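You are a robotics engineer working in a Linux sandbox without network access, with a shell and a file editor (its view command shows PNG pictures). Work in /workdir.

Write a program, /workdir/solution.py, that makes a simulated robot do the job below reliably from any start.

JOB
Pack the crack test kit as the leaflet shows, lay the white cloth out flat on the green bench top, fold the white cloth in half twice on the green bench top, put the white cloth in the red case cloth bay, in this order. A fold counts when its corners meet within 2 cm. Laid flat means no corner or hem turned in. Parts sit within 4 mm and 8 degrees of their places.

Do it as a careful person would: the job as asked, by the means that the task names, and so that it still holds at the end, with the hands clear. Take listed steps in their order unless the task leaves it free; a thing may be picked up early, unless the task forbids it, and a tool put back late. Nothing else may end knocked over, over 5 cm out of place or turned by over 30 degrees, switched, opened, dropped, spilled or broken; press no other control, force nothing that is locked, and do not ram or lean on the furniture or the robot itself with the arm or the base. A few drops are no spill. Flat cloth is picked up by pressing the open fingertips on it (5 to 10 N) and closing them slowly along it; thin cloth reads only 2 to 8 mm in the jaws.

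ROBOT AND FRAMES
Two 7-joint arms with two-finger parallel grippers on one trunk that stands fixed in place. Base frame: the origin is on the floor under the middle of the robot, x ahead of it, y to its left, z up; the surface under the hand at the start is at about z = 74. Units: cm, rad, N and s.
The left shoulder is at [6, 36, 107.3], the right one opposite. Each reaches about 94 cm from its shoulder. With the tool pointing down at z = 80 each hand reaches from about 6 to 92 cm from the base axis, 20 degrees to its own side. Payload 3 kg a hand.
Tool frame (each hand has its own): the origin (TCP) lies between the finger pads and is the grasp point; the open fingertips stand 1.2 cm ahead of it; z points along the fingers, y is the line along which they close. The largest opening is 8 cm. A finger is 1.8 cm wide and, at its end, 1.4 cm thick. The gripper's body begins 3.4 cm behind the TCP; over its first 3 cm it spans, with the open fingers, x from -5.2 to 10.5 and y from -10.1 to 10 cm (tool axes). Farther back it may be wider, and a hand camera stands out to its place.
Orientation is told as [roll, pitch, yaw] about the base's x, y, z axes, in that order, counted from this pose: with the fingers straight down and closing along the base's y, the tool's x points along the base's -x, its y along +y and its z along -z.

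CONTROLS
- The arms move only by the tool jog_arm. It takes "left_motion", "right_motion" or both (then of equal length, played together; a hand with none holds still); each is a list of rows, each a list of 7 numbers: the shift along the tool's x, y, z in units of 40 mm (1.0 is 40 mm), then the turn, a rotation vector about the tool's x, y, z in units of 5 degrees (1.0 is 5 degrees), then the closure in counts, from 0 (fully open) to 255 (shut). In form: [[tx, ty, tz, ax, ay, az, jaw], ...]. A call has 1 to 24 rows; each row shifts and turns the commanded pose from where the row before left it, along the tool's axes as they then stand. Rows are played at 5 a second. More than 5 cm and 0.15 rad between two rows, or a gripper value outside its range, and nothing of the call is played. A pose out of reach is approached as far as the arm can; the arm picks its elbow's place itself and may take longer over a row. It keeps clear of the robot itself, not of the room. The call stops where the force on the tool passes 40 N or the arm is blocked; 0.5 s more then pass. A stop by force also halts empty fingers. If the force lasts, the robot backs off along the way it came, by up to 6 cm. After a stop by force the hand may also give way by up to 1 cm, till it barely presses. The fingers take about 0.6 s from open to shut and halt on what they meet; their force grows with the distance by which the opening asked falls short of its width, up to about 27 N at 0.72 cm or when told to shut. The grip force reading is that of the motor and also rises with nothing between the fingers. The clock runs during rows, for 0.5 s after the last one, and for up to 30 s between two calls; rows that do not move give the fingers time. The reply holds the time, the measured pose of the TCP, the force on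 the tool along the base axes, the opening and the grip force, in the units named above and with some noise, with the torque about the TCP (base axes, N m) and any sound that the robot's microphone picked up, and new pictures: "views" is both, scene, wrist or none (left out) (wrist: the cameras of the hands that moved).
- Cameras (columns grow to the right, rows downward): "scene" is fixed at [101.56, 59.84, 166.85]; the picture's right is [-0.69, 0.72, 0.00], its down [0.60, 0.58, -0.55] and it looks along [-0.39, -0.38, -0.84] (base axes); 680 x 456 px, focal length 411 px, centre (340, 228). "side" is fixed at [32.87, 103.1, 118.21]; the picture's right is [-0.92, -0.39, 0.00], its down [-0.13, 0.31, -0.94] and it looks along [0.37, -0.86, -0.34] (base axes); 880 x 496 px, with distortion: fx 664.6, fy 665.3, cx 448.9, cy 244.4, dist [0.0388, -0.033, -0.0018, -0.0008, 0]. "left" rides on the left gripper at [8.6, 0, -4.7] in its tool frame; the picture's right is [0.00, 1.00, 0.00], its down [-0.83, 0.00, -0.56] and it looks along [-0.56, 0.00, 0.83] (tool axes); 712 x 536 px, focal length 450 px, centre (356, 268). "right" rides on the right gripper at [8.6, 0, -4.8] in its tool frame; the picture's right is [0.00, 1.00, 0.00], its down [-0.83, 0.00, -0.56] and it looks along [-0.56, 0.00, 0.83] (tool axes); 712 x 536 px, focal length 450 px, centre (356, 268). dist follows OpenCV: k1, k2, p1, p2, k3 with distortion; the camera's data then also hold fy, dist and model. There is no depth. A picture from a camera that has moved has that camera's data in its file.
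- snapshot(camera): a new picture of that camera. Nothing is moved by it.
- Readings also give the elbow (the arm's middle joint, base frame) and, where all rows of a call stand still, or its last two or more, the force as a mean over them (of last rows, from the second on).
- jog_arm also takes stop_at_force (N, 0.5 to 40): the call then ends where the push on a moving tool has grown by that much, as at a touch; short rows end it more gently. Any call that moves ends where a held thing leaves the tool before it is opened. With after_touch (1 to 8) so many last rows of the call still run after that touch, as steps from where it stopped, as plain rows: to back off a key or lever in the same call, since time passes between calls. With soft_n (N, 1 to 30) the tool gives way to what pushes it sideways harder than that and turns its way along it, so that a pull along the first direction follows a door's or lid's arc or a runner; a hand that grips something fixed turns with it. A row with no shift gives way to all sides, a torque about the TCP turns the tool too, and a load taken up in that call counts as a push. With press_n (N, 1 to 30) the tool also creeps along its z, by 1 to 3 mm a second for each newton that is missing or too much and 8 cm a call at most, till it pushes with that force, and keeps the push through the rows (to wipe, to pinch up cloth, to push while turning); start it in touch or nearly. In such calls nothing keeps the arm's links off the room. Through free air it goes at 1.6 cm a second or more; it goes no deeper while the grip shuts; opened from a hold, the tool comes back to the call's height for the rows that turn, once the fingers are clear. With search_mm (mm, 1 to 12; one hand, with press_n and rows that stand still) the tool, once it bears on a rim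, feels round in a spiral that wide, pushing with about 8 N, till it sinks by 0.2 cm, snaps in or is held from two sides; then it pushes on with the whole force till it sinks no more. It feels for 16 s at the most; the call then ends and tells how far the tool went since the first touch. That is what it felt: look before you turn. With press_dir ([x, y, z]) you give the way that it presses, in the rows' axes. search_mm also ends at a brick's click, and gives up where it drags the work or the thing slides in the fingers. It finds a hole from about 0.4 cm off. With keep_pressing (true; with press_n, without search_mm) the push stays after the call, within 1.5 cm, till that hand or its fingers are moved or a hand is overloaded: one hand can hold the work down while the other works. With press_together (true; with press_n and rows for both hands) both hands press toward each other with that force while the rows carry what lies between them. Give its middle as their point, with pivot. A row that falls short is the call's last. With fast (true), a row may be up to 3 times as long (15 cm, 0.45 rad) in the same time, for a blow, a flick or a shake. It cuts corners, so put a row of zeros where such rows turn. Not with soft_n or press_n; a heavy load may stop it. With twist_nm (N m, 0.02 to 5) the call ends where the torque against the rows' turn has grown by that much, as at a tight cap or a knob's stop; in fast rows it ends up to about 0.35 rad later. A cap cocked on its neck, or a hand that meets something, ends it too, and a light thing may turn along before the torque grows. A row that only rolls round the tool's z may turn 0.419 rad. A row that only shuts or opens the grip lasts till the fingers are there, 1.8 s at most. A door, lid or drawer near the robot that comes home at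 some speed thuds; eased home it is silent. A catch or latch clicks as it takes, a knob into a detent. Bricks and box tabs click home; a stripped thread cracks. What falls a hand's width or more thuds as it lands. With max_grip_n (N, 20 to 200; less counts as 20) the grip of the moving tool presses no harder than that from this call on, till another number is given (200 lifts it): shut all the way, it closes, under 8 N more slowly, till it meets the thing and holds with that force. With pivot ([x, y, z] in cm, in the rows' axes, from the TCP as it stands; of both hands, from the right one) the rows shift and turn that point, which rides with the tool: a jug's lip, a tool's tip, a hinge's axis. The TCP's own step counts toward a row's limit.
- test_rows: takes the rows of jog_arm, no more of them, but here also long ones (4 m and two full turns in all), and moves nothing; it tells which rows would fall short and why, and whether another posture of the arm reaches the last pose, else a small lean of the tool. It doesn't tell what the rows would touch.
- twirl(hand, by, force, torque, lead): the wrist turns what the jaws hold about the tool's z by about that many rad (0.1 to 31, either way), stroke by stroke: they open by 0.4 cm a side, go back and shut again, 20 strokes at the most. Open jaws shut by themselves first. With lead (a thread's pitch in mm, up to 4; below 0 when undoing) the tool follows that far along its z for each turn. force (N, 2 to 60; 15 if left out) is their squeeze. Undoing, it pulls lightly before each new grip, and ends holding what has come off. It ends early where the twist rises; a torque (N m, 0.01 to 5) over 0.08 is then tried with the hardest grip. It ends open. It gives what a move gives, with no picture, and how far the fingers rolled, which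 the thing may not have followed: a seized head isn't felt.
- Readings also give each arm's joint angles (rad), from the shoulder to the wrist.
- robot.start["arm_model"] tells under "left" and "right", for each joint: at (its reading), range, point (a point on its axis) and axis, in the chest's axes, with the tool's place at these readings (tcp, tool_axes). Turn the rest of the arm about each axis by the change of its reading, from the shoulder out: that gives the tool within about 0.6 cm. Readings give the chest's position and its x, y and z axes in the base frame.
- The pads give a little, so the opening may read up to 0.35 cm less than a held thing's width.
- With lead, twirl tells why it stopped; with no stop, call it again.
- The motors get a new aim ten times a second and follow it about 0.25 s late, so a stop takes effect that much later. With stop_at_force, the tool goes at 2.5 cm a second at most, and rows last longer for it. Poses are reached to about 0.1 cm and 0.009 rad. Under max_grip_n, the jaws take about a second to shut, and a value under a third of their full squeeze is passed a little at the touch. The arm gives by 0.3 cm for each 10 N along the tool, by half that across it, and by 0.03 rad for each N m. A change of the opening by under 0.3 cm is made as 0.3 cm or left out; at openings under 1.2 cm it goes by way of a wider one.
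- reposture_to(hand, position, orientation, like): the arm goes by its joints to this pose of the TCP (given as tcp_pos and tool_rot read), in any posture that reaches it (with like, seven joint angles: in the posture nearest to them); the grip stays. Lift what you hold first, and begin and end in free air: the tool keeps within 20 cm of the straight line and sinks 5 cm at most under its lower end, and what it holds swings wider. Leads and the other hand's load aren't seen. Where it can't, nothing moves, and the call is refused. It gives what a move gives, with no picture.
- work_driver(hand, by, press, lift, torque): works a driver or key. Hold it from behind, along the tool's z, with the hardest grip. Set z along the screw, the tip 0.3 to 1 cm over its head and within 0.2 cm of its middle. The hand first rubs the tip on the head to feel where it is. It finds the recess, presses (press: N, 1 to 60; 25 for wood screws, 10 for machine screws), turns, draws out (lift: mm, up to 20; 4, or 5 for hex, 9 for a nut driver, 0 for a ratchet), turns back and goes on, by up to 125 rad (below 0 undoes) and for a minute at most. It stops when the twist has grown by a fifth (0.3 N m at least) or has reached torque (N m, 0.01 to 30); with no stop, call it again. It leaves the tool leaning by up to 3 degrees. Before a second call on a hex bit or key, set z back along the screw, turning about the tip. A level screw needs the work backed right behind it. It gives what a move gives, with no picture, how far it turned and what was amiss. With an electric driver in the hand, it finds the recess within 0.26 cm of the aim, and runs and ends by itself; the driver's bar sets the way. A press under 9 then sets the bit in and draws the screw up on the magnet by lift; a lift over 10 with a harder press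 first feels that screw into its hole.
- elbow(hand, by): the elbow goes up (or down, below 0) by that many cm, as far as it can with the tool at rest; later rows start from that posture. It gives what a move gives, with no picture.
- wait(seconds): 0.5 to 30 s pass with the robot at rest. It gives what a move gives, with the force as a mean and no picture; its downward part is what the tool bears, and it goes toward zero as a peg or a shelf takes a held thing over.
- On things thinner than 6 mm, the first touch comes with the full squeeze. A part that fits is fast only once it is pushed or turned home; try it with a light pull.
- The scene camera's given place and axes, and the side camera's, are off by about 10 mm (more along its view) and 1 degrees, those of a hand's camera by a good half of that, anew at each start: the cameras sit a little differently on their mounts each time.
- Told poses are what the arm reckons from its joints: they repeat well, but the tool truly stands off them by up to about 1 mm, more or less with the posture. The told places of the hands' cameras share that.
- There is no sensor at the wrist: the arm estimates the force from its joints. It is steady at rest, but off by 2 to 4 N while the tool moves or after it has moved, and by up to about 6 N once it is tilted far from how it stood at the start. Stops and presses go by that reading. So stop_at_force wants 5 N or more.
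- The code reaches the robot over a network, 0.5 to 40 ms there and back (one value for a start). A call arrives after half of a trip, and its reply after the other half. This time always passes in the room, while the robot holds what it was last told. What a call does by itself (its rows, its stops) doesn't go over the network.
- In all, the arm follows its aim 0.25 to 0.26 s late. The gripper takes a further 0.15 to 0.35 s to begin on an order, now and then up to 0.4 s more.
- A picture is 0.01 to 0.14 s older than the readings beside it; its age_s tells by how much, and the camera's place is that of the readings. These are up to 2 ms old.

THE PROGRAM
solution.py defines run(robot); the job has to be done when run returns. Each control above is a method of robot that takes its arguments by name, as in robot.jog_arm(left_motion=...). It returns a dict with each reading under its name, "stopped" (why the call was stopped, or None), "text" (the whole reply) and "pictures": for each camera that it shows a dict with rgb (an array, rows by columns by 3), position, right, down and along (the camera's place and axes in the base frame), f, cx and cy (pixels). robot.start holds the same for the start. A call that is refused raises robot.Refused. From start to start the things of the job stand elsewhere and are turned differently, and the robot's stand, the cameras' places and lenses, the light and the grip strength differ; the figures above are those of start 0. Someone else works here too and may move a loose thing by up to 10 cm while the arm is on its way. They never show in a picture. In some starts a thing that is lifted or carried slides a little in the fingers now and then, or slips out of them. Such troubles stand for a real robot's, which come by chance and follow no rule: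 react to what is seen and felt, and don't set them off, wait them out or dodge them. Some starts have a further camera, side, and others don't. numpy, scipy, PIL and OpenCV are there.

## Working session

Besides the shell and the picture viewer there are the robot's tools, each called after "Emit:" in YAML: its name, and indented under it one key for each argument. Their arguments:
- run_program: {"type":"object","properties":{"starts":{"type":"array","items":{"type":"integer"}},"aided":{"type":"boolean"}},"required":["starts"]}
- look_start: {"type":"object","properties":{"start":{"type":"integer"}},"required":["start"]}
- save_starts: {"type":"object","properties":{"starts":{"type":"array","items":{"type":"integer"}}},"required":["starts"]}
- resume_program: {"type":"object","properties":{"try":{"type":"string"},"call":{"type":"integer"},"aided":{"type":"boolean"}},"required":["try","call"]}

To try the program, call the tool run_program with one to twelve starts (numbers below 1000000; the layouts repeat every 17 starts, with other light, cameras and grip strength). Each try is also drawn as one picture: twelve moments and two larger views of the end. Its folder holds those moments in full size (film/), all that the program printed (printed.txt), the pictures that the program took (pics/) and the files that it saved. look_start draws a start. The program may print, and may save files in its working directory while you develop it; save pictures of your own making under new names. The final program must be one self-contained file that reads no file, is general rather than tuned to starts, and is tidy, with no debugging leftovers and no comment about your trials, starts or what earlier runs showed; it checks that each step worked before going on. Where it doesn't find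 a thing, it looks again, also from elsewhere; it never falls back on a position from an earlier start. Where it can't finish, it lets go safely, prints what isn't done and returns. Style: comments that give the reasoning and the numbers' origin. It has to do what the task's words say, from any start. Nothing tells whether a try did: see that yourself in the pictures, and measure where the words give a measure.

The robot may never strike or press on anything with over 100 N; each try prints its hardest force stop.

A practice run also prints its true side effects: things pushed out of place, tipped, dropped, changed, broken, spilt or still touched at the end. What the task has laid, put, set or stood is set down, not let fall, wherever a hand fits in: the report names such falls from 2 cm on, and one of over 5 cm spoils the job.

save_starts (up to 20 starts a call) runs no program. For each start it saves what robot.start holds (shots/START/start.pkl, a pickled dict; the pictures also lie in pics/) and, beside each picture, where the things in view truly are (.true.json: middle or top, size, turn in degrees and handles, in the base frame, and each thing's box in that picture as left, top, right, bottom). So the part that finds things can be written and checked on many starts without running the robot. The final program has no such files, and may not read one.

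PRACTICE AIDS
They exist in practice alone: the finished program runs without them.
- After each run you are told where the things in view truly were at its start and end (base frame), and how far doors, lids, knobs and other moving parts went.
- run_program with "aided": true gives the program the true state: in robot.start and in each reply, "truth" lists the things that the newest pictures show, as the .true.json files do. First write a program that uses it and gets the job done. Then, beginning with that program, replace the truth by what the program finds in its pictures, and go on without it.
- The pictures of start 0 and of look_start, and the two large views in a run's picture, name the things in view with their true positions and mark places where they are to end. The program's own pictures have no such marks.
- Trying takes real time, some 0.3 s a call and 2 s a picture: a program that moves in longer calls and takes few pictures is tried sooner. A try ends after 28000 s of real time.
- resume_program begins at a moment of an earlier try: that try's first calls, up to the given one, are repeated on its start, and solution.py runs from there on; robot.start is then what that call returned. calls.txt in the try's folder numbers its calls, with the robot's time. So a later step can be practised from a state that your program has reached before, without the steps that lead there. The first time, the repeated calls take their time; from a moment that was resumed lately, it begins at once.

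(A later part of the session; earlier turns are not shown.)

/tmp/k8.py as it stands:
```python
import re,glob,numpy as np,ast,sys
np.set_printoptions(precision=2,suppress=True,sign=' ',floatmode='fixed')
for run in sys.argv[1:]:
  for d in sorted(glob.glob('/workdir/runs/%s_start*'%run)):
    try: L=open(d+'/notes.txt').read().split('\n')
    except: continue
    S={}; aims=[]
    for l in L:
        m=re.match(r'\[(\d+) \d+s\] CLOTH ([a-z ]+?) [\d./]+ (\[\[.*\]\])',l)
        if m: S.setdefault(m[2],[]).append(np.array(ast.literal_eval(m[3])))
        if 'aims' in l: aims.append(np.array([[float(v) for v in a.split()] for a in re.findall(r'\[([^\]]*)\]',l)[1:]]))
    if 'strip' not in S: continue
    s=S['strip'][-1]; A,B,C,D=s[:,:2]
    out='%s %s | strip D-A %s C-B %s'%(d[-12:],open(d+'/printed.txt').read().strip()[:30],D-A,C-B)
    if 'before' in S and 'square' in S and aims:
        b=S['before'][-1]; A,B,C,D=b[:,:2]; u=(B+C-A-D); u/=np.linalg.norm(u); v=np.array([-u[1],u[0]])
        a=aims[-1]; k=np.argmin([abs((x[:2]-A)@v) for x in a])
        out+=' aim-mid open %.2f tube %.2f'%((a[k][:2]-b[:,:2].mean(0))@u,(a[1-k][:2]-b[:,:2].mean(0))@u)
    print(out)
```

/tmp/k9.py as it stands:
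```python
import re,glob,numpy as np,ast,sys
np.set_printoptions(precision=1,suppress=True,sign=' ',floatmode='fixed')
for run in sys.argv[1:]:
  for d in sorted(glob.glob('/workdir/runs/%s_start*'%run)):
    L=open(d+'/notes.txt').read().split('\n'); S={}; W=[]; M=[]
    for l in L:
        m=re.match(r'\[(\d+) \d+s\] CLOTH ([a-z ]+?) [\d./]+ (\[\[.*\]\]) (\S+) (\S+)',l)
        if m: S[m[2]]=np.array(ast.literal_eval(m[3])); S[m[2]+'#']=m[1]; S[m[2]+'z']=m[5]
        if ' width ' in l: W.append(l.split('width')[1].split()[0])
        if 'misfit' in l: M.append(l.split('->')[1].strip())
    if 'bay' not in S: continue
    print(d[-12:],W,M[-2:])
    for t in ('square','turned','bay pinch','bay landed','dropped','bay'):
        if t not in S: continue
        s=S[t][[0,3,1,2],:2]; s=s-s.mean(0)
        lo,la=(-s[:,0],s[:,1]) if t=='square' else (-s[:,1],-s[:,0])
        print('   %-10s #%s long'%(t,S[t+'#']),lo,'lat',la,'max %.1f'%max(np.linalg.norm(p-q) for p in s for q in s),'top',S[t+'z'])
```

Emit:
run_program:
  starts: [167,168,169,170,171,172,173,174,175,176,177,178]
  aided: true

```text
start 167: the program ran to its end; ended at 595 s after 318 calls; force stops 0; side effects: none; picture: runs/068_start167/film.png
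truly, at the start (base frame, cm): blue cleaner can middle [47.8, 9.8, 81.5], turned -33.0 degrees; red dye can middle [28.6, -4.8, 81.5], turned 111.0 degrees; white developer can middle [57.6, 8.9, 81.5], turned 161.0 degrees; inspection torch middle [46.4, -5.0, 79.6], turned -57.0 degrees; stand magnifier middle [31.2, 6.5, 76.3], turned 35.0 degrees; brass block brush middle [38.3, 2.7, 76.0], turned -9.0 degrees; white cloth middle [51.3, -22.9, 74.6], its own corners [[40.0, -21.6, 74.2], [32.4, -37.3, 74.1], [64.5, -27.2, 74.1], [70.5, -6.8, 74.1]], 54% lying open; green bench top top [55.5, 5.0, 74.0], turned -90.0 degrees; red case cloth bay top [40.9, 38.8, 74.4], turned -90.0 degrees; red case middle [45.5, 35.0, 76.4], turned -90.0 degrees; test kit leaflet middle [74.3, 44.5, 87.3], turned -91.0 degrees
truly, at the end (base frame, cm): blue cleaner can middle [57.6, 45.5, 81.9], turned -31.0 degrees; red dye can middle [57.5, 36.0, 81.9], turned 114.0 degrees; white developer can middle [57.6, 26.5, 81.9], turned 160.0 degrees; inspection torch middle [49.8, 23.7, 80.0], turned 53.0 degrees; stand magnifier middle [43.4, 23.6, 76.7], turned 35.0 degrees; brass block brush middle [34.7, 23.6, 76.4], turned 90.0 degrees; white cloth middle [40.7, 39.1, 74.8], its own corners [[49.9, 30.8, 75.0], [48.8, 29.3, 74.5], [47.7, 27.9, 74.5], [49.0, 30.6, 74.9]], 28% lying open; green bench top top [55.5, 5.0, 74.0], turned -90.0 degrees; red case cloth bay top [40.9, 38.8, 74.4], turned -90.0 degrees; red case middle [45.5, 35.0, 76.4], turned -90.0 degrees
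f5.0 aim(-0.3, 0.0) r2.2 soft0 roll0.11 deep0 spilt-0.0 packed 341 S flat 0.99 strip 0.5/0.3 square 2.3 bay 3.6 t595

start 168: the program ran to its end; ended at 504 s after 272 calls; force stops 0; side effects: none; picture: runs/068_start168/film.png
truly, at the start (base frame, cm): blue cleaner can middle [51.5, 18.0, 81.5], turned -11.0 degrees; red dye can middle [56.6, 4.2, 81.5], turned 56.0 degrees; white developer can middle [76.7, 16.5, 81.5], turned 130.0 degrees; inspection torch middle [65.5, 19.1, 79.6], turned 94.0 degrees; stand magnifier middle [48.1, 8.2, 76.3], turned 114.0 degrees; brass block brush middle [70.7, 7.7, 76.0], turned -67.0 degrees; white cloth middle [60.2, -17.9, 74.6], its own corners [[48.9, -16.2, 74.2], [41.0, -32.0, 74.1], [73.3, -22.6, 74.1], [79.7, -2.3, 74.1]], 53% lying open; green bench top top [65.5, 10.0, 74.0], turned -90.0 degrees; red case cloth bay top [50.9, 43.8, 74.4], turned -90.0 degrees; red case middle [55.5, 40.0, 76.4], turned -90.0 degrees; test kit leaflet middle [84.2, 51.2, 87.3], turned -92.0 degrees
truly, at the end (base frame, cm): blue cleaner can middle [67.6, 50.5, 81.9], turned -11.0 degrees; red dye can middle [67.6, 41.0, 81.9], turned 57.0 degrees; white developer can middle [67.6, 31.5, 81.9], turned 130.0 degrees; inspection torch middle [59.7, 28.7, 80.0], turned 94.0 degrees; stand magnifier middle [53.5, 28.6, 76.7], turned 114.0 degrees; brass block brush middle [44.7, 28.7, 76.4], turned -90.0 degrees; white cloth middle [50.7, 44.2, 74.9], its own corners [[59.0, 35.5, 74.7], [59.7, 34.4, 74.5], [57.5, 33.0, 74.5], [57.7, 34.9, 74.8]], 27% lying open; green bench top top [65.5, 10.0, 74.0], turned -90.0 degrees; red case cloth bay top [50.9, 43.9, 74.4], turned -90.0 degrees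; red case middle [55.5, 40.0, 76.4], turned -90.0 degrees
f5.9 aim(-0.3, 0.0) r2.2 soft0 roll0.11 deep1 packed 226 S flat 0.98 strip 8.4/0.8 square 3.5 bay 2.9 t504

start 169: the program ran to its end; ended at 474 s after 255 calls; force stops 0; side effects: none; picture: runs/068_start169/film.png
truly, at the start (base frame, cm): blue cleaner can middle [46.8, -1.9, 81.5], turned 161.0 degrees; red dye can middle [62.2, 6.4, 81.5], turned 62.0 degrees; white developer can middle [79.2, -1.1, 81.5], turned -156.0 degrees; inspection torch middle [54.9, -10.1, 79.6], turned 177.0 degrees; stand magnifier middle [70.6, -8.3, 76.3], turned -158.0 degrees; brass block brush middle [73.1, 8.8, 76.0], turned -126.0 degrees; white cloth middle [63.9, -31.1, 74.6], its own corners [[52.7, -28.3, 74.2], [43.5, -43.4, 74.1], [76.5, -37.0, 74.1], [84.8, -17.4, 74.1]], 54% lying open; green bench top top [70.5, 0.0, 74.0], turned -90.0 degrees; red case cloth bay top [55.9, 33.8, 74.4], turned -90.0 degrees; red case middle [60.5, 30.0, 76.4], turned -90.0 degrees
truly, at the end (base frame, cm): blue cleaner can middle [72.6, 40.4, 81.9], turned 161.0 degrees; red dye can middle [72.5, 30.9, 81.9], turned 62.0 degrees; white developer can middle [72.5, 21.5, 81.9], turned -168.0 degrees; inspection torch middle [64.7, 18.7, 80.0], turned -161.0 degrees; stand magnifier middle [58.5, 18.6, 76.7], turned -135.0 degrees; brass block brush middle [49.7, 18.6, 76.4], turned -90.0 degrees; white cloth middle [55.0, 34.3, 74.9], its own corners [[65.0, 26.1, 74.5], [61.2, 24.9, 74.5], [64.5, 25.6, 74.5], [63.1, 24.4, 74.6]], 26% lying open; green bench top top [70.5, 0.0, 74.0], turned -90.0 degrees; red case cloth bay top [55.9, 33.9, 74.4], turned -90.0 degrees
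f8.0 aim(-0.3, 0.0) r1.8 soft0 roll0.18 deep0 packed 206 S flat 0.99 strip 1.2/1.6 square 3.4 bay 4.0 t473

start 170: the program ran to its end; ended at 641 s after 334 calls; force stops 0; side effects: none; picture: runs/068_start170/film.png
truly, at the start (base frame, cm): blue cleaner can middle [62.3, -3.9, 81.5], turned 177.0 degrees; red dye can middle [53.9, 6.2, 81.5], turned 50.0 degrees; white developer can middle [69.1, 4.5, 81.5], turned 162.0 degrees; inspection torch middle [83.4, 5.4, 79.6], turned -112.0 degrees; stand magnifier middle [79.1, 14.3, 76.3], turned 12.0 degrees; brass block brush middle [61.7, 12.3, 76.0], turned 2.0 degrees; white cloth middle [64.5, -20.3, 74.6], its own corners [[53.1, -20.0, 74.2], [47.1, -36.6, 74.1], [78.0, -23.4, 74.1], [82.1, -2.6, 74.1]], 54% lying open; green bench top top [70.5, 5.0, 74.0], turned -90.0 degrees; red case cloth bay top [55.9, 38.8, 74.4], turned -90.0 degrees; red case middle [60.5, 35.0, 76.4], turned -90.0 degrees
truly, at the end (base frame, cm): blue cleaner can middle [72.6, 45.5, 81.9], turned 177.0 degrees; red dye can middle [72.5, 36.0, 81.9], turned 51.0 degrees; white developer can middle [72.6, 26.5, 81.9], turned 121.0 degrees; inspection torch middle [64.8, 23.7, 80.0], turned -112.0 degrees; stand magnifier middle [58.6, 23.7, 76.7], turned -65.0 degrees; brass block brush middle [49.6, 23.7, 76.4], turned -90.0 degrees; white cloth middle [70.9, -14.6, 74.9], its own corners [[64.1, -24.0, 74.1], [68.0, -23.7, 74.1], [65.4, -22.2, 74.1], [64.7, -22.7, 74.2]], 18% lying open; green bench top top [70.5, 5.0, 74.0], turned -90.0 degrees; red case cloth bay top [55.9, 38.8, 74.4], turned -90.0 degrees; red case middle [60.5, 35.0, 76.4], turned -90.0 degrees
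f5.0 aim(-0.3, 0.0) r1.8 soft1 roll0.18 deep1 spilt0.0 packed 427 S flat 1.0 strip 0.4/0.9 !fold_to_square RuntimeError: cap

start 171: the program ran to its end; ended at 610 s after 311 calls; force stops 0; side effects: none; picture: runs/068_start171/film.png
truly, at the start (base frame, cm): blue cleaner can middle [44.2, 1.9, 81.5], turned -177.0 degrees; red dye can middle [59.7, -5.0, 81.5], turned -22.0 degrees; white developer can middle [68.3, -8.5, 81.5], turned -19.0 degrees; inspection torch middle [53.0, -16.0, 79.6], turned 59.0 degrees; stand magnifier middle [66.2, 4.3, 76.3], turned -122.0 degrees; brass block brush middle [40.2, -16.1, 76.0], turned -31.0 degrees; white cloth middle [55.8, -35.0, 74.6], its own corners [[45.0, -31.4, 74.2], [34.5, -45.6, 74.1], [67.9, -41.7, 74.1], [77.8, -23.0, 74.1]], 54% lying open; green bench top top [65.5, -5.0, 74.0], turned -90.0 degrees; red case cloth bay top [50.9, 28.8, 74.4], turned -90.0 degrees; red case middle [55.5, 25.0, 76.4], turned -90.0 degrees; test kit leaflet middle [84.6, 33.9, 87.3], turned -90.0 degrees
truly, at the end (base frame, cm): blue cleaner can middle [67.6, 35.4, 81.9], turned -155.0 degrees; red dye can middle [67.5, 25.9, 81.9], turned -23.0 degrees; white developer can middle [67.5, 16.4, 81.9], turned -19.0 degrees; inspection torch middle [59.7, 13.7, 80.0], turned 82.0 degrees; stand magnifier middle [53.5, 13.7, 76.7], turned -174.0 degrees; brass block brush middle [44.5, 13.6, 76.5], turned 90.0 degrees; white cloth middle [50.3, 28.7, 74.8], its own corners [[59.3, 20.1, 74.5], [58.3, 19.0, 74.5], [57.5, 17.8, 74.6], [57.0, 18.6, 75.1]], 28% lying open; green bench top top [65.5, -5.0, 74.0], turned -90.0 degrees; red case cloth bay top [50.9, 28.8, 74.4], turned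 -90.0 degrees
f5.0 aim(-0.3, 0.25) r2.2 soft0 roll0.11 deep0 spilt-0.1 packed 326 S flat 1.0 strip 5.8/0.3 square 2.4 bay 2.9 t609

start 172: the program ran to its end; ended at 492 s after 260 calls; force stops 0; side effects: none; picture: runs/068_start172/film.png
truly, at the start (base frame, cm): blue cleaner can middle [62.7, -0.9, 81.5], turned 39.0 degrees; red dye can middle [53.6, 5.8, 81.5], turned -50.0 degrees; white developer can middle [44.2, 0.7, 81.5], turned -156.0 degrees; inspection torch middle [71.4, 9.2, 79.6], turned 99.0 degrees; stand magnifier middle [55.2, -7.4, 76.3], turned -77.0 degrees; brass block brush middle [42.8, -10.8, 76.0], turned -20.0 degrees; white cloth middle [60.1, -25.0, 74.6], its own corners [[48.9, -22.8, 74.2], [40.4, -38.3, 74.1], [73.2, -30.1, 74.1], [80.2, -10.2, 74.1]], 54% lying open; green bench top top [65.5, 0.0, 74.0], turned -90.0 degrees; red case cloth bay top [50.9, 33.8, 74.4], turned -90.0 degrees; red case middle [55.5, 30.0, 76.4], turned -90.0 degrees; test kit leaflet middle [86.1, 32.7, 87.3], turned -89.0 degrees
truly, at the end (base frame, cm): blue cleaner can middle [67.5, 40.4, 81.9], turned 40.0 degrees; red dye can middle [67.5, 31.0, 81.9], turned -74.0 degrees; white developer can middle [67.4, 21.4, 81.9], turned -159.0 degrees; inspection torch middle [59.8, 18.7, 80.0], turned 110.0 degrees; stand magnifier middle [53.5, 18.6, 76.7], turned -77.0 degrees; brass block brush middle [44.5, 18.6, 76.5], turned 90.0 degrees; white cloth middle [50.6, 36.2, 75.1], its own corners [[60.8, 27.3, 74.5], [58.4, 26.6, 74.5], [59.0, 26.8, 74.6], [59.9, 36.6, 74.9]], 25% lying open; green bench top top [65.5, 0.0, 74.0], turned -90.0 degrees; red case cloth bay top [50.9, 33.8, 74.4], turned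 -90.0 degrees
f5.9 aim(-0.3, 0.25) r1.8 soft0 roll0.11 deep1 packed 209 S flat 1.0 strip 12.0/1.1 square 10.5 bay 10.1 t492

start 173: the program ran to its end; ended at 473 s after 253 calls; force stops 0; side effects: none; picture: runs/068_start173/film.png
truly, at the start (base frame, cm): blue cleaner can middle [37.2, -11.1, 81.5], turned 73.0 degrees; red dye can middle [57.2, -3.4, 81.5], turned 30.0 degrees; white developer can middle [56.6, -12.1, 81.5], turned -7.0 degrees; inspection torch middle [71.7, -6.1, 79.6], turned 84.0 degrees; stand magnifier middle [49.1, -3.9, 76.3], turned -22.0 degrees; brass block brush middle [43.0, -17.3, 76.0], turned -88.0 degrees; white cloth middle [51.9, -35.9, 74.6], its own corners [[40.6, -33.9, 74.2], [32.3, -49.5, 74.1], [64.8, -41.0, 74.1], [71.9, -21.0, 74.1]], 54% lying open; red case cloth bay top [45.9, 23.8, 74.4], turned -90.0 degrees; red case middle [50.5, 20.0, 76.4], turned -90.0 degrees; test kit leaflet middle [79.0, 28.4, 87.3], turned -90.0 degrees
truly, at the end (base frame, cm): blue cleaner can middle [62.5, 30.4, 81.9], turned 73.0 degrees; red dye can middle [62.5, 20.9, 81.9], turned 30.0 degrees; white developer can middle [62.6, 11.4, 81.9], turned -7.0 degrees; inspection torch middle [54.7, 8.6, 80.0], turned 95.0 degrees; stand magnifier middle [48.6, 8.6, 76.7], turned -10.0 degrees; brass block brush middle [39.6, 8.6, 76.4], turned -90.0 degrees; white cloth middle [45.4, 24.0, 74.8], its own corners [[52.5, 14.1, 75.1], [53.9, 13.9, 74.5], [53.7, 14.4, 74.8], [51.0, 13.7, 74.9]], 27% lying open; red case cloth bay top [45.9, 23.8, 74.4], turned -90.0 degrees
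f5.0 aim(-0.65, -0.1) r2.2 soft0 roll0.18 deep0 packed 206 S flat 0.99 strip 2.1/0.5 square 3.6 bay 2.9 t473

start 174: the program ran to its end; ended at 531 s after 278 calls; force stops 0; side effects: none; picture: runs/068_start174/film.png
truly, at the start (base frame, cm): blue cleaner can middle [42.8, -0.1, 81.5], turned 172.0 degrees; red dye can middle [51.5, 7.1, 81.5], turned 2.0 degrees; white developer can middle [62.9, 5.4, 81.5], turned 22.0 degrees; inspection torch middle [75.2, 5.0, 79.6], turned -5.0 degrees; stand magnifier middle [64.2, -1.6, 76.3], turned -1.0 degrees; brass block brush middle [52.8, -4.5, 76.0], turned -30.0 degrees; white cloth middle [62.6, -30.4, 74.6], its own corners [[51.7, -26.7, 74.2], [41.2, -40.9, 74.1], [74.6, -37.3, 74.1], [84.5, -18.4, 74.1]], 54% lying open; red case cloth bay top [50.9, 33.8, 74.4], turned -90.0 degrees; red case middle [55.5, 30.0, 76.4], turned -90.0 degrees; test kit leaflet middle [86.5, 30.5, 87.3], turned -93.0 degrees
truly, at the end (base frame, cm): blue cleaner can middle [67.6, 40.4, 81.9], turned 172.0 degrees; red dye can middle [67.6, 30.9, 81.9], turned 1.0 degrees; white developer can middle [67.5, 21.5, 81.9], turned 22.0 degrees; inspection torch middle [59.8, 18.6, 80.0], turned -6.0 degrees; stand magnifier middle [53.4, 18.6, 76.7], turned -1.0 degrees; brass block brush middle [44.7, 18.6, 76.4], turned -90.0 degrees; white cloth middle [51.1, 33.5, 74.8], its own corners [[59.5, 25.2, 75.0], [60.3, 24.7, 74.5], [59.6, 23.3, 74.7], [58.7, 24.5, 75.1]], 28% lying open; green bench top top [65.5, 0.0, 74.0], turned -90.0 degrees; red case cloth bay top [50.9, 33.8, 74.4], turned -90.0 degrees
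f5.9 aim(-0.65, -0.1) r1.8 soft0 roll0.18 deep1 packed 240 S flat 0.99 strip 1.0/0.8 square 3.3 bay 1.9 t531

start 175: the program ran to its end; ended at 514 s after 275 calls; force stops 0; side effects: none; picture: runs/068_start175/film.png
truly, at the start (base frame, cm): blue cleaner can middle [61.9, 8.2, 81.5], turned 164.0 degrees; red dye can middle [66.8, -1.0, 81.5], turned 25.0 degrees; white developer can middle [44.6, 1.7, 81.5], turned 43.0 degrees; inspection torch middle [54.7, 10.8, 79.6], turned -81.0 degrees; stand magnifier middle [38.5, 15.0, 76.3], turned -17.0 degrees; brass block brush middle [46.7, 11.2, 76.0], turned 71.0 degrees; white cloth middle [59.8, -27.9, 74.6], its own corners [[48.9, -24.7, 74.2], [38.7, -38.7, 74.1], [72.0, -34.5, 74.1], [81.5, -15.5, 74.1]], 53% lying open; green bench top top [65.5, 5.0, 74.0], turned -90.0 degrees; red case cloth bay top [50.9, 38.8, 74.4], turned -90.0 degrees; red case middle [55.5, 35.0, 76.4], turned -90.0 degrees; test kit leaflet middle [85.0, 34.4, 87.3], turned -89.0 degrees
truly, at the end (base frame, cm): blue cleaner can middle [67.6, 45.4, 81.9], turned 165.0 degrees; red dye can middle [67.6, 35.9, 81.9], turned 24.0 degrees; white developer can middle [67.5, 26.5, 81.9], turned 43.0 degrees; inspection torch middle [59.7, 23.6, 80.0], turned -81.0 degrees; stand magnifier middle [53.5, 23.7, 76.7], turned -86.0 degrees; brass block brush middle [44.6, 23.6, 76.4], turned 90.0 degrees; white cloth middle [49.9, 39.4, 74.9], its own corners [[60.3, 32.6, 74.5], [57.2, 29.8, 74.5], [57.9, 30.2, 74.5], [57.7, 29.4, 75.8]], 25% lying open; green bench top top [65.5, 5.0, 74.0], turned -90.0 degrees; red case cloth bay top [50.9, 38.9, 74.4], turned -90.0 degrees
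f8.0 aim(-0.65, 0.15) r2.2 soft0 roll0.11 deep0 packed 215 S flat 1.0 strip 2.2/1.7 square 2.2 bay 4.2 t513

start 176: the program ran to its end; ended at 496 s after 269 calls; force stops 0; side effects: none; picture: runs/068_start176/film.png
truly, at the start (base frame, cm): blue cleaner can middle [54.0, 9.9, 81.5], turned -49.0 degrees; red dye can middle [42.7, 7.0, 81.5], turned -95.0 degrees; white developer can middle [77.5, 7.0, 81.5], turned 131.0 degrees; inspection torch middle [63.5, 9.3, 79.6], turned -114.0 degrees; stand magnifier middle [58.0, 0.5, 76.3], turned 123.0 degrees; brass block brush middle [49.6, -3.9, 76.0], turned -47.0 degrees; white cloth middle [62.0, -27.8, 74.6], its own corners [[50.6, -28.3, 74.2], [45.9, -45.3, 74.1], [75.9, -29.8, 74.1], [78.2, -8.7, 74.1]], 54% lying open; green bench top top [70.5, 5.0, 74.0], turned -90.0 degrees; red case cloth bay top [55.9, 38.8, 74.4], turned -90.0 degrees; red case middle [60.5, 35.0, 76.4], turned -90.0 degrees
truly, at the end (base frame, cm): blue cleaner can middle [72.5, 45.5, 81.9], turned -51.0 degrees; red dye can middle [72.6, 36.0, 81.9], turned -96.0 degrees; white developer can middle [72.5, 26.4, 81.9], turned 129.0 degrees; inspection torch middle [64.8, 23.7, 80.0], turned -115.0 degrees; stand magnifier middle [58.5, 23.6, 76.7], turned 114.0 degrees; brass block brush middle [49.7, 23.7, 76.4], turned -90.0 degrees; white cloth middle [55.2, 40.4, 74.8], its own corners [[62.7, 32.1, 75.2], [62.3, 30.2, 74.5], [64.8, 29.9, 74.5], [63.3, 31.1, 74.8]], 28% lying open; green bench top top [70.5, 5.0, 74.0], turned -90.0 degrees; red case cloth bay top [55.9, 38.8, 74.4], turned -90.0 degrees
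f5.9 aim(-0.3, 0.0) r2.2 soft1 roll0.11 deep1 packed 232 S flat 0.99 strip 2.0/3.6 square 3.3 bay 3.0 t495

start 177: the program ran to its end; ended at 641 s after 296 calls; force stops 6, the hardest at 40 N; side effects: none; picture: runs/068_start177/film.png
truly, at the start (base frame, cm): blue cleaner can middle [54.9, -1.2, 81.5], turned 86.0 degrees; red dye can middle [69.6, -4.2, 81.5], turned 13.0 degrees; white developer can middle [69.9, 4.8, 81.5], turned 13.0 degrees; inspection torch middle [62.4, 0.1, 79.6], turned -160.0 degrees; stand magnifier middle [77.1, -6.0, 76.3], turned -165.0 degrees; brass block brush middle [45.8, 2.7, 76.0], turned -33.0 degrees; white cloth middle [61.4, -36.5, 74.6], its own corners [[50.0, -37.2, 74.2], [45.7, -54.3, 74.1], [75.2, -38.2, 74.1], [77.2, -17.1, 74.1]], 54% lying open; green bench top top [65.5, -5.0, 74.0], turned -90.0 degrees; red case cloth bay top [50.9, 28.8, 74.4], turned -90.0 degrees; red case middle [55.5, 25.0, 76.4], turned -90.0 degrees; test kit leaflet middle [83.9, 32.5, 87.3], turned -91.0 degrees
truly, at the end (base frame, cm): blue cleaner can middle [67.6, 35.4, 81.9], turned 97.0 degrees; red dye can middle [67.5, 26.0, 81.9], turned 13.0 degrees; white developer can middle [67.5, 16.4, 81.9], turned 15.0 degrees; inspection torch middle [59.8, 13.6, 80.0], turned -148.0 degrees; stand magnifier middle [53.5, 13.5, 76.7], turned 172.0 degrees; brass block brush middle [44.6, 13.7, 76.4], turned -90.0 degrees; white cloth middle [55.9, -15.3, 74.9], its own corners [[56.0, -28.5, 74.1], [61.5, -22.9, 74.1], [59.3, -24.1, 74.1], [54.5, -24.9, 74.1]], 25% lying open; green bench top top [65.5, -5.0, 74.0], turned -90.0 degrees; red case cloth bay top [50.9, 28.8, 74.4], turned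 -90.0 degrees
f5.0 aim(-0.3, 0.25) r2.2 soft1 roll0.18 deep0 packed 231 S flat 1.0 strip 0.7/0.1 !fold_to_square S RuntimeError: cap

start 178: the program ran to its end; ended at 574 s after 307 calls; force stops 0; side effects: none; picture: runs/068_start178/film.png
truly, at the start (base frame, cm): blue cleaner can middle [53.9, 13.1, 81.5], turned 120.0 degrees; red dye can middle [63.8, 7.8, 81.5], turned -47.0 degrees; white developer can middle [62.3, -0.2, 81.5], turned -178.0 degrees; inspection torch middle [72.0, 5.9, 79.6], turned -177.0 degrees; stand magnifier middle [77.5, -2.4, 76.3], turned 78.0 degrees; brass block brush middle [50.5, 0.2, 76.0], turned 30.0 degrees; white cloth middle [65.1, -22.1, 74.6], its own corners [[53.8, -20.7, 74.2], [46.1, -36.3, 74.1], [78.3, -26.7, 74.1], [84.5, -6.4, 74.1]], 53% lying open; green bench top top [75.5, 5.0, 74.0], turned -90.0 degrees; red case cloth bay top [60.9, 38.8, 74.4], turned -90.0 degrees; red case middle [65.5, 35.0, 76.4], turned -90.0 degrees
truly, at the end (base frame, cm): blue cleaner can middle [77.6, 45.5, 81.9], turned 120.0 degrees; red dye can middle [77.6, 35.9, 81.9], turned -50.0 degrees; white developer can middle [77.6, 26.4, 81.9], turned -180.0 degrees; inspection torch middle [69.7, 23.6, 80.0], turned 175.0 degrees; stand magnifier middle [63.6, 23.7, 76.7], turned 89.0 degrees; brass block brush middle [54.6, 23.7, 76.4], turned 90.0 degrees; white cloth middle [60.8, 41.1, 75.0], its own corners [[67.2, 30.3, 75.0], [69.6, 30.2, 74.5], [68.8, 30.6, 74.7], [65.2, 35.6, 74.7]], 26% lying open; green bench top top [75.5, 5.0, 74.0], turned -90.0 degrees; red case cloth bay top [60.9, 38.8, 74.4], turned -90.0 degrees
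f5.0 aim(-0.65, 0.15) r1.8 soft0 roll0.18 deep1 packed 262 S flat 0.99 strip 11.2/0.6 square 4.7 bay 7.0 t574
```

```bash
cd /workdir; python3 /tmp/k7.py 068 | cut -c1-150; python3 /tmp/k8.py 068; grep -h "CLOTH hanging" runs/068_start{171,173,178,168,172,167}/notes.txt runs/067_start{156,159,162}/notes.txt | awk '$5>10' | cut -c1-160
```

```text
167 f5.0 aim(-0.3, 0.0) r2.2 soft0 r  0.64 0.42 calls 273 280 290
   before   len from aim A,D | B,C [ 18.7  18.5  18.6  18.8]  lateral [-1.9 -1.5 -1.8 -1.5]
   ridge    len from aim A,D | B,C [ 17.5  17.3  17.6  17.8]  lateral [-2.1 -1.7 -1.8 -1.5]
   pinched  len from aim A,D | B,C [ 13.5  13.3  14.1  14.9]  lateral [-2.5 -1.9 -1.7 -1.0]
   hanging  z [ 1.3  0.3 -0.2 -1.3]  lat [-1.8 -0.2  0.4  1.6]
   square   long [-0.4 -0.2 -0.4  1.1]  lat [-0.8 -0.1 -0.1  1.0] max 2.3
168 f5.9 aim(-0.3, 0.0) r2.2 soft0 r  0.36 0.41 calls 228 235 244
   before   len from aim A,D | B,C [ 18.4  10.5  18.3  18.5]  lateral [-0.7 -3.2 -2.4 -1.6]
   ridge    len from aim A,D | B,C [ 17.5   9.9  17.3  17.7]  lateral [-0.8 -3.2 -2.5 -1.6]
   pinched  len from aim A,D | B,C [ 14.4   6.7  13.7  14.8]  lateral [-0.5 -3.2 -2.6 -1.4]
   hanging  z [ 0.2 -0.4  0.9 -0.8]  lat [-0.0  1.0 -1.0  0.2]
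   square   long [ 0.2  0.8 -1.5  0.5]  lat [-0.0  1.1 -1.5  0.5] max 3.5
169 f8.0 aim(-0.3, 0.0) r1.8 soft0 r  0.46 0.40 calls 211 218 227
   before   len from aim A,D | B,C [ 18.8  18.7  18.6  17.8]  lateral [-1.4 -1.0 -0.5 -1.9]
   ridge    len from aim A,D | B,C [ 17.8  18.0  17.9  17.2]  lateral [-1.8 -1.3 -0.1 -1.6]
   pinched  len from aim A,D | B,C [ 14.8  15.1  14.2  13.8]  lateral [-0.8 -0.3  0.1 -1.3]
   hanging  z [-0.1 -0.9  0.4  0.7]  lat [-0.0  0.4  1.5 -1.8]
   square   long [ 0.6  1.1 -0.9 -1.0]  lat [-0.3  0.1  1.8 -1.6] max 3.4
171 f5.0 aim(-0.3, 0.25) r2.2 soft0   0.37 0.41 calls 267 274 283
   before   len from aim A,D | B,C [ 19.1  13.4  18.3  18.2]  lateral [-1.8 -1.5 -1.7 -1.5]
   ridge    len from aim A,D | B,C [ 17.8  12.0  17.3  17.3]  lateral [-2.2 -1.6 -1.8 -1.5]
   pinched  len from aim A,D | B,C [ 14.5   8.9  14.1  14.7]  lateral [-2.1 -1.1 -1.3 -0.7]
   hanging  z [ 0.8 -0.8  0.7 -0.6]  lat [-1.1  1.2 -0.5  0.4]
   square   long [-0.3  0.9 -1.0  0.4]  lat [-1.1  1.0 -0.3  0.6] max 2.4
172 f5.9 aim(-0.3, 0.25) r1.8 soft0   0.40 0.76 calls 216 223 232
   before   len from aim A,D | B,C [ 18.4   6.2  17.9  17.2]  lateral [-1.5 -2.6 -1.6 -2.5]
   ridge    len from aim A,D | B,C [ 17.5   5.4  17.3  16.6]  lateral [-1.9 -2.5 -1.4 -2.3]
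   pinched  len from aim A,D | B,C [ 14.5   2.4  14.1  13.6]  lateral [-2.2 -2.0 -1.3 -2.1]
   hanging  z [-2.2  8.6 -3.4 -3.1]  lat [-0.1 -0.1  0.7 -0.4]
   square   long [ 3.2 -7.1  2.1  1.9]  lat [-1.3  0.3  0.9  0.1] max 10.5
173 f5.0 aim(-0.65, -0.1) r2.2 soft0  0.68 0.81 calls 209 216 225
   before   len from aim A,D | B,C [ 18.8  18.8  18.6  18.2]  lateral [-2.2 -0.1 -1.3 -1.0]
   ridge    len from aim A,D | B,C [ 17.4  17.7  17.6  17.3]  lateral [-2.6 -1.0 -1.2 -0.8]
   pinched  len from aim A,D | B,C [ 14.2  14.5  14.1  13.9]  lateral [-2.4 -1.2 -1.8 -1.4]
   hanging  z [-0.1 -0.8  0.5  0.5]  lat [ 0.3  1.8 -1.3 -0.7]
   square   long [ 0.6  1.0 -0.8 -0.9]  lat [ 0.5  1.8 -1.3 -0.9] max 3.6
174 f5.9 aim(-0.65, -0.1) r1.8 soft0  0.39 0.69 calls 234 241 250
   before   len from aim A,D | B,C [ 19.0  18.1  18.4  18.9]  lateral [-1.3 -1.6 -1.7 -1.1]
   ridge    len from aim A,D | B,C [ 18.0  17.2  17.6  18.1]  lateral [-1.5 -1.7 -1.7 -1.1]
   pinched  len from aim A,D | B,C [ 15.4  15.1  13.9  15.1]  lateral [-0.9 -0.8 -2.0 -1.1]
   hanging  z [-0.1 -0.6  1.4 -0.5]  lat [ 0.6  1.1 -1.7 -0.2]
   square   long [ 0.4  0.7 -1.4  0.2]  lat [ 0.5  1.1 -1.4 -0.2] max 3.3
175 f8.0 aim(-0.65, 0.15) r2.2 soft0  0.64 0.66 calls 231 238 247
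   before   len from aim A,D | B,C [ 19.2  18.6  18.5  17.0]  lateral [-1.2 -1.8 -1.1 -1.9]
   ridge    len from aim A,D | B,C [ 17.9  17.8  17.3  16.4]  lateral [-0.8 -1.3 -0.8 -1.5]
   pinched  len from aim A,D | B,C [ 15.0  15.1  14.2  13.6]  lateral [-0.8 -1.3 -0.2 -1.0]
   hanging  z [-0.2 -0.9  0.6  0.6]  lat [ 0.5  0.2 -0.1 -0.4]
   square   long [ 0.5  1.1 -0.8 -0.9]  lat [-0.1  0.3  0.3 -0.5] max 2.2
176 f5.9 aim(-0.3, 0.0) r2.2 soft1 r  0.70 0.59 calls 225 232 241
   before   len from aim A,D | B,C [ 18.8  18.9  18.8  17.4]  lateral [-0.2 -1.2  1.0 -2.3]
   ridge    len from aim A,D | B,C [ 18.1  18.1  17.9  16.4]  lateral [ 0.4 -1.0  1.2 -2.2]
   pinched  len from aim A,D | B,C [ 14.2  14.0  14.2  12.8]  lateral [-0.0 -1.5 -0.2 -3.0]
   hanging  z [ 0.1 -0.4  0.3 -0.0]  lat [ 1.3  0.2  0.1 -1.5]
   square   long [ 0.2  0.4 -0.3 -0.2]  lat [ 1.5  0.0  0.3 -1.8] max 3.3
178 f5.0 aim(-0.65, 0.15) r1.8 soft0  0.51 0.43 calls 252 259 268
   before   len from aim A,D | B,C [ 19.2   8.4  18.1  17.9]  lateral [-1.3 -2.4 -2.1 -1.5]
   ridge    len from aim A,D | B,C [ 18.1   7.4  17.2  17.1]  lateral [-2.1 -2.4 -2.3 -1.6]
   pinched  len from aim A,D | B,C [ 14.6   4.0  14.0  14.0]  lateral [-2.7 -2.2 -2.5 -1.8]
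   hanging  z [-1.5  3.0  0.0 -1.5]  lat [ 1.6  1.7 -2.9 -0.5]
   square   long [ 1.9 -2.0 -0.7  0.9]  lat [ 0.9  2.2 -2.3 -0.7] max 4.7
068_start167 f5.0 aim(-0.3, 0.0) r2.2 soft0 | strip D-A [ 0.40 -0.30] C-B [ 0.30 -0.10] aim-mid open -0.03 tube 0.20
068_start168 f5.9 aim(-0.3, 0.0) r2.2 soft0 | strip D-A [-1.80 -8.20] C-B [ 0.80 -0.20] aim-mid open -2.00 tube -1.06
068_start169 f8.0 aim(-0.3, 0.0) r1.8 soft0 | strip D-A [-0.50 -1.10] C-B [-1.40  0.80] aim-mid open 0.28 tube 0.16
068_start170 f5.0 aim(-0.3, 0.0) r1.8 soft1 | strip D-A [ 0.30 -0.30] C-B [ 0.80 -0.40]
068_start171 f5.0 aim(-0.3, 0.25) r2.2 soft | strip D-A [ 0.60 -5.80] C-B [ 0.30  0.00] aim-mid open -1.00 tube -1.17
068_start172 f5.9 aim(-0.3, 0.25) r1.8 soft | strip D-A [  0.40 -12.00] C-B [-0.90  0.60] aim-mid open -2.63 tube -2.15
068_start173 f5.0 aim(-0.65, -0.1) r2.2 sof | strip D-A [ 2.10 -0.30] C-B [ 0.30  0.40] aim-mid open 0.20 tube -0.36
068_start174 f5.9 aim(-0.65, -0.1) r1.8 sof | strip D-A [-0.20 -1.00] C-B [ 0.70 -0.40] aim-mid open -0.09 tube -0.31
068_start175 f8.0 aim(-0.65, 0.15) r2.2 sof | strip D-A [-1.30 -1.80] C-B [-0.90  1.50] aim-mid open 0.58 tube 0.07
068_start176 f5.9 aim(-0.3, 0.0) r2.2 soft1 | strip D-A [-1.80 -0.80] C-B [-3.30  1.50] aim-mid open 0.36 tube 0.12
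068_start177 f5.0 aim(-0.3, 0.25) r2.2 soft | strip D-A [ 0.70 -0.10] C-B [ 0.10  0.00]
068_start178 f5.0 aim(-0.65, 0.15) r1.8 sof | strip D-A [ -0.10 -11.20] C-B [ 0.60  0.20] aim-mid open -2.08 tube -2.34
[238 463s] CLOTH hanging 33.2 [[31.8, -3.2, 75.1], [27.7, -35.4, 77.3], [31.4, -36.4, 77.2], [34.0, -4.8, 75.7]] 0.13 95.40
[181 322s] CLOTH hanging 32.8 [[27.0, -8.4, 74.9], [21.9, -40.8, 77.4], [25.5, -40.8, 77.1], [29.0, -11.2, 75.4]] 0.14 95.20
[224 411s] CLOTH hanging 34.0 [[41.7, 9.2, 76.0], [39.2, -24.7, 76.8], [39.9, -24.5, 77.1], [39.8, 3.8, 75.6]] 0.15 95.20
[200 360s] CLOTH hanging 33.0 [[31.5, 12.2, 76.6], [28.1, -19.3, 79.1], [34.1, -20.7, 79.9], [27.1, 5.0, 75.9]] 0.18 95.90
[188 340s] CLOTH hanging 32.3 [[33.0, 1.9, 76.4], [31.0, -29.9, 78.6], [33.1, -30.4, 78.0], [29.4, -5.6, 76.0]] 0.14 96.10
[243 448s] CLOTH hanging 33.5 [[21.8, 6.7, 74.9], [21.1, -26.7, 77.0], [22.1, -26.8, 77.2], [23.3, 6.4, 75.7]] 0.11 95.60
[178 323s] CLOTH hanging 32.9 [[27.5, -8.0, 75.0], [24.2, -40.4, 77.0], [26.1, -40.9, 76.8], [29.8, -9.4, 75.6]] 0.11 95.10
[174 320s] CLOTH hanging 32.8 [[38.7, 6.0, 74.7], [34.2, -25.8, 76.9], [36.8, -26.7, 76.9], [38.1, 5.6, 75.5]] 0.11 95.20
[242 416s] CLOTH hanging 33.7 [[36.9, 8.1, 75.1], [33.6, -25.1, 76.9], [37.0, -25.6, 77.0], [40.0, 6.0, 75.7]] 0.11 95.20
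```

```bash
cd /workdir && for s in 171 173 178 168; do grep -h "CLOTH strip\|CLOTH flat" runs/068_start$s/notes.txt | cut -c1-170; done; python3 /tmp/k9.py 068 | grep -v turned | grep -v landed; grep -h "STOP\|RAISED" runs/068_start177/notes.txt runs/068_start170/notes.txt | cut -c1-150
```

```text
[225 438s] CLOTH flat 1.00 [[37.3, -2.3, 74.1], [40.5, -39.1, 74.1], [77.2, -36.3, 74.1], [74.2, 1.4, 74.1]] 1.00 75.00
[246 485s] CLOTH strip 5.8/0.3 [[44.4, 0.7, 74.1], [45.3, -36.5, 74.5], [45.6, -36.5, 74.3], [45.0, -5.1, 74.1]] 0.50 76.60
[168 293s] CLOTH flat 0.99 [[32.0, -4.8, 74.1], [34.2, -41.9, 74.1], [69.9, -39.5, 74.1], [68.8, -2.2, 74.1]] 0.99 75.40
[188 342s] CLOTH strip 2.1/0.5 [[39.6, -4.3, 74.1], [39.9, -41.3, 74.3], [40.2, -40.9, 74.1], [41.7, -4.6, 74.4]] 0.51 75.70
[211 382s] CLOTH flat 0.99 [[46.3, 2.1, 74.1], [46.0, -34.6, 74.1], [82.7, -34.6, 74.6], [82.7, 2.9, 74.1]] 0.99 75.00
[231 432s] CLOTH strip 11.2/0.6 [[53.3, 12.5, 74.1], [52.9, -24.6, 74.3], [53.5, -24.4, 74.1], [53.2, 1.3, 74.1]] 0.49 76.70
[187 333s] CLOTH flat 0.98 [[36.8, 15.3, 74.1], [38.3, -21.5, 74.1], [74.9, -20.3, 74.8], [73.7, 17.3, 74.1]] 0.98 75.10
[207 379s] CLOTH strip 8.4/0.8 [[45.6, 15.4, 74.1], [46.9, -21.0, 74.2], [47.7, -21.2, 74.1], [43.8, 7.2, 74.3]] 0.47 76.90
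068_start167 ['0.33'] ['(0.31 1.55 1.92)', '(0.07 2.12 2.35)']
   square     #290 long [-0.4 -0.2 -0.4  1.1] lat [-0.8 -0.1 -0.1  1.0] max 2.3 top 77.10
   bay pinch  #308 long [-0.8 -0.5 -0.1  1.3] lat [-0.8 -0.1 -0.1  1.0] max 2.8 top 77.90
   bay        #317 long [-1.2 -1.0  0.3  1.8] lat [-1.1 -0.2  0.0  1.1] max 3.6 top 76.70
068_start168 ['0.36'] ['(-0.08 1.53 1.79)', '(-0.09 2.02 2.12)']
   square     #244 long [ 0.2  0.8 -1.5  0.5] lat [-0.0  1.1 -1.5  0.5] max 3.5 top 76.40
   bay pinch  #262 long [-0.4  0.3 -0.9  1.0] lat [-0.2  0.9 -1.5  0.6] max 2.8 top 77.90
   bay        #271 long [-1.0 -0.4  0.1  1.5] lat [-0.5  0.8 -1.2  1.0] max 2.9 top 77.60
068_start169 ['0.39'] ['(1.52 1.94 1.64)', '(1.40 2.47 1.74)']
   square     #227 long [ 0.6  1.1 -0.9 -1.0] lat [-0.3  0.1  1.8 -1.6] max 3.4 top 77.60
   bay pinch  #245 long [-0.5  1.4 -0.4 -0.6] lat [-1.0  0.3  2.0 -1.5] max 3.5 top 77.80
   bay        #254 long [-0.9  0.9  0.4 -0.4] lat [-1.5  0.4  2.2 -1.0] max 4.0 top 77.40
068_start171 ['1.10'] ['(-0.15 1.26 1.36)', '(-0.34 1.71 1.81)']
   square     #283 long [-0.3  0.9 -1.0  0.4] lat [-1.1  1.0 -0.3  0.6] max 2.4 top 76.40
   bay pinch  #301 long [-0.6  0.6 -0.7  0.7] lat [-1.0  1.1 -0.5  0.4] max 2.4 top 77.80
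   bay        #310 long [-1.2  0.3 -0.1  1.1] lat [-1.3  1.0 -0.3  0.5] max 2.9 top 77.00
068_start172 ['0.40'] ['(0.38 1.67 1.00)', '(0.45 1.79 0.86)']
   square     #232 long [ 3.2 -7.2  2.0  1.8] lat [-1.3  0.3  0.9  0.1] max 10.5 top 77.70
   bay pinch  #250 long [ 2.2 -7.4  2.6  2.6] lat [-1.2  0.5  0.9 -0.0] max 10.0 top 79.20
   bay        #259 long [ 2.0 -7.3  2.7  2.5] lat [-1.3 -0.4  1.1  0.5] max 10.1 top 77.80
068_start173 ['1.21'] ['(-0.14 1.82 1.56)', '(0.13 1.52 1.61)']
   square     #225 long [ 0.6  1.0 -0.8 -0.9] lat [ 0.5  1.8 -1.3 -0.9] max 3.6 top 76.20
   bay pinch  #243 long [ 0.3  0.8 -0.5 -0.6] lat [ 0.5  1.8 -1.4 -1.0] max 3.4 top 77.80
   bay        #252 long [-0.1  0.3  0.1 -0.4] lat [ 0.3  1.8 -1.1 -0.9] max 2.9 top 76.90
068_start174 ['0.85'] ['(0.01 1.82 1.50)', '(-0.30 2.00 0.99)']
   square     #250 long [ 0.4  0.7 -1.4  0.2] lat [ 0.5  1.1 -1.4 -0.2] max 3.3 top 76.20
   bay pinch  #268 long [ 0.2  0.6 -1.2  0.5] lat [ 0.5  1.0 -1.4 -0.2] max 3.0 top 77.90
   bay        #277 long [-0.8 -0.1 -0.3  1.1] lat [ 0.0  0.8 -0.8 -0.1] max 1.9 top 76.70
068_start175 ['0.31'] ['(1.74 1.09 0.49)', '(2.11 1.90 2.25)']
   square     #247 long [ 0.5  1.1 -0.8 -0.9] lat [-0.1  0.3  0.3 -0.5] max 2.2 top 77.30
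   bay pinch  #265 long [-1.0  1.5 -0.0 -0.4] lat [-0.9  0.4  0.6 -0.0] max 2.8 top 78.70
   bay        #274 long [-2.1  1.1  0.7  0.3] lat [-2.0  0.6  1.1  0.4] max 4.2 top 77.60
068_start176 ['0.37'] ['(-0.45 1.88 0.97)', '(-0.78 1.89 0.50)']
   square     #241 long [ 0.2  0.4 -0.3 -0.2] lat [ 1.5  0.0  0.3 -1.8] max 3.3 top 76.30
   bay pinch  #259 long [-0.8  0.1  0.3  0.4] lat [ 1.2  0.2  0.4 -1.7] max 3.1 top 78.60
   bay        #268 long [-1.3 -0.3  0.6  0.9] lat [ 0.6 -0.0  1.0 -1.5] max 3.0 top 76.40
068_start178 ['0.40'] ['(0.82 3.32 2.45)', '(0.00 1.09 0.69)']
   square     #268 long [ 1.9 -2.0 -0.7  0.9] lat [ 0.9  2.2 -2.3 -0.7] max 4.7 top 77.80
   bay pinch  #286 long [ 1.1 -3.0  0.2  1.8] lat [ 1.4  2.3 -2.8 -1.0] max 6.1 top 79.10
   dropped    #295 long [ 0.2 -3.7  2.0  1.6] lat [ 1.3  2.1 -2.1 -1.3] max 7.1 top 78.30
   bay        #306 long [ 1.4 -3.9  1.5  1.1] lat [ 0.5  2.5 -1.9 -1.1] max 7.0 top 78.40
[54 126s] STOP stopped in row 18 (left hand): the force on the tool changed by as much as was asked; the commanded pose now lies on the row's line, as
[70 148s] STOP stopped in row 18 (left hand): the force on the tool changed by as much as was asked; the commanded pose now lies on the row's line, as
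[88 170s] STOP stopped in row 10 (left hand): the force on the tool changed by as much as was asked; the commanded pose now lies on the row's line, as
[105 193s] STOP stopped in row 4 (left hand): the force on the tool changed by as much as was asked; the commanded pose now lies on the row's line, as
[161 289s] STOP stopped in row 8 (right hand): the force on the tool changed by as much as was asked; the commanded pose now lies on the row's line, a
[182 341s] STOP stopped in row 3 (left hand): the held thing left the tool; the commanded pose is now the measured one
[222 425s] STOP stopped in row 5 (left hand): the held thing left the tool; the commanded pose is now the measured one
[222 425s] RAISED fold_to_square stopped in row 5 (left hand): the held thing left the tool; the commanded pose is now the measured one
[255 506s] STOP stopped in row 10 (left hand): the force on the tool passed its limit at 40 N (the readings are from after the stop); the commanded po
[270 542s] STOP stopped in row 21 (right hand): the force on the tool passed its limit at 40 N (the readings are from after the stop) (hand on the oth
[276 565s] STOP stopped in row 21 (right hand): the force on the tool passed its limit at 40 N (the readings are from after the stop) (hand on the oth
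[282 588s] STOP stopped in row 21 (left hand): the force on the tool passed its limit at 40 N (the readings are from after the stop) (hand on the othe
[288 609s] STOP stopped in row 21 (left hand): the force on the tool passed its limit at 40 N (the readings are from after the stop); the commanded po
[294 631s] STOP stopped in row 21 (left hand): the force on the tool passed its limit at 40 N (the readings are from after the stop); the commanded po
[115 272s] STOP stopped in row 4 (right hand): the force on the tool changed by as much as was asked; the commanded pose now lies on the row's line, a
[152 328s] STOP stopped in row 11 (left hand): the force on the tool changed by as much as was asked; the commanded pose now lies on the row's line, a
[170 355s] STOP stopped in row 4 (left hand): the force on the tool changed by as much as was asked; the commanded pose now lies on the row's line, as
[175 360s] STOP stopped in row 5 (left hand): the force on the tool changed by as much as was asked; the commanded pose now lies on the row's line, as
[179 363s] STOP stopped in row 4 (left hand): the force on the tool changed by as much as was asked; the commanded pose now lies on the row's line, as
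[183 367s] STOP stopped in row 5 (left hand): the force on the tool changed by as much as was asked; the commanded pose now lies on the row's line, as
[188 371s] STOP stopped in row 5 (left hand): the force on the tool changed by as much as was asked; the commanded pose now lies on the row's line, as
[192 375s] STOP stopped in row 4 (left hand): the force on the tool changed by as much as was asked; the commanded pose now lies on the row's line, as
[197 379s] STOP stopped in row 5 (left hand): the force on the tool changed by as much as was asked; the commanded pose now lies on the row's line, as
[202 383s] STOP stopped in row 5 (left hand): the force on the tool changed by as much as was asked; the commanded pose now lies on the row's line, as
[207 388s] STOP stopped in row 4 (left hand): the force on the tool changed by as much as was asked; the commanded pose now lies on the row's line, as
[211 393s] STOP stopped in row 12 (left hand): the force on the tool changed by as much as was asked; the commanded pose now lies on the row's line, a
[260 482s] STOP stopped in row 9 (right hand): the force on the tool changed by as much as was asked; the commanded pose now lies on the row's line, a
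[324 613s] STOP stopped in row 14 (left hand): the held thing left the tool; the commanded pose is now the measured one
[324 613s] RAISED fold_to_square stopped in row 14 (left hand): the held thing left the tool; the commanded pose is now the measured one
```

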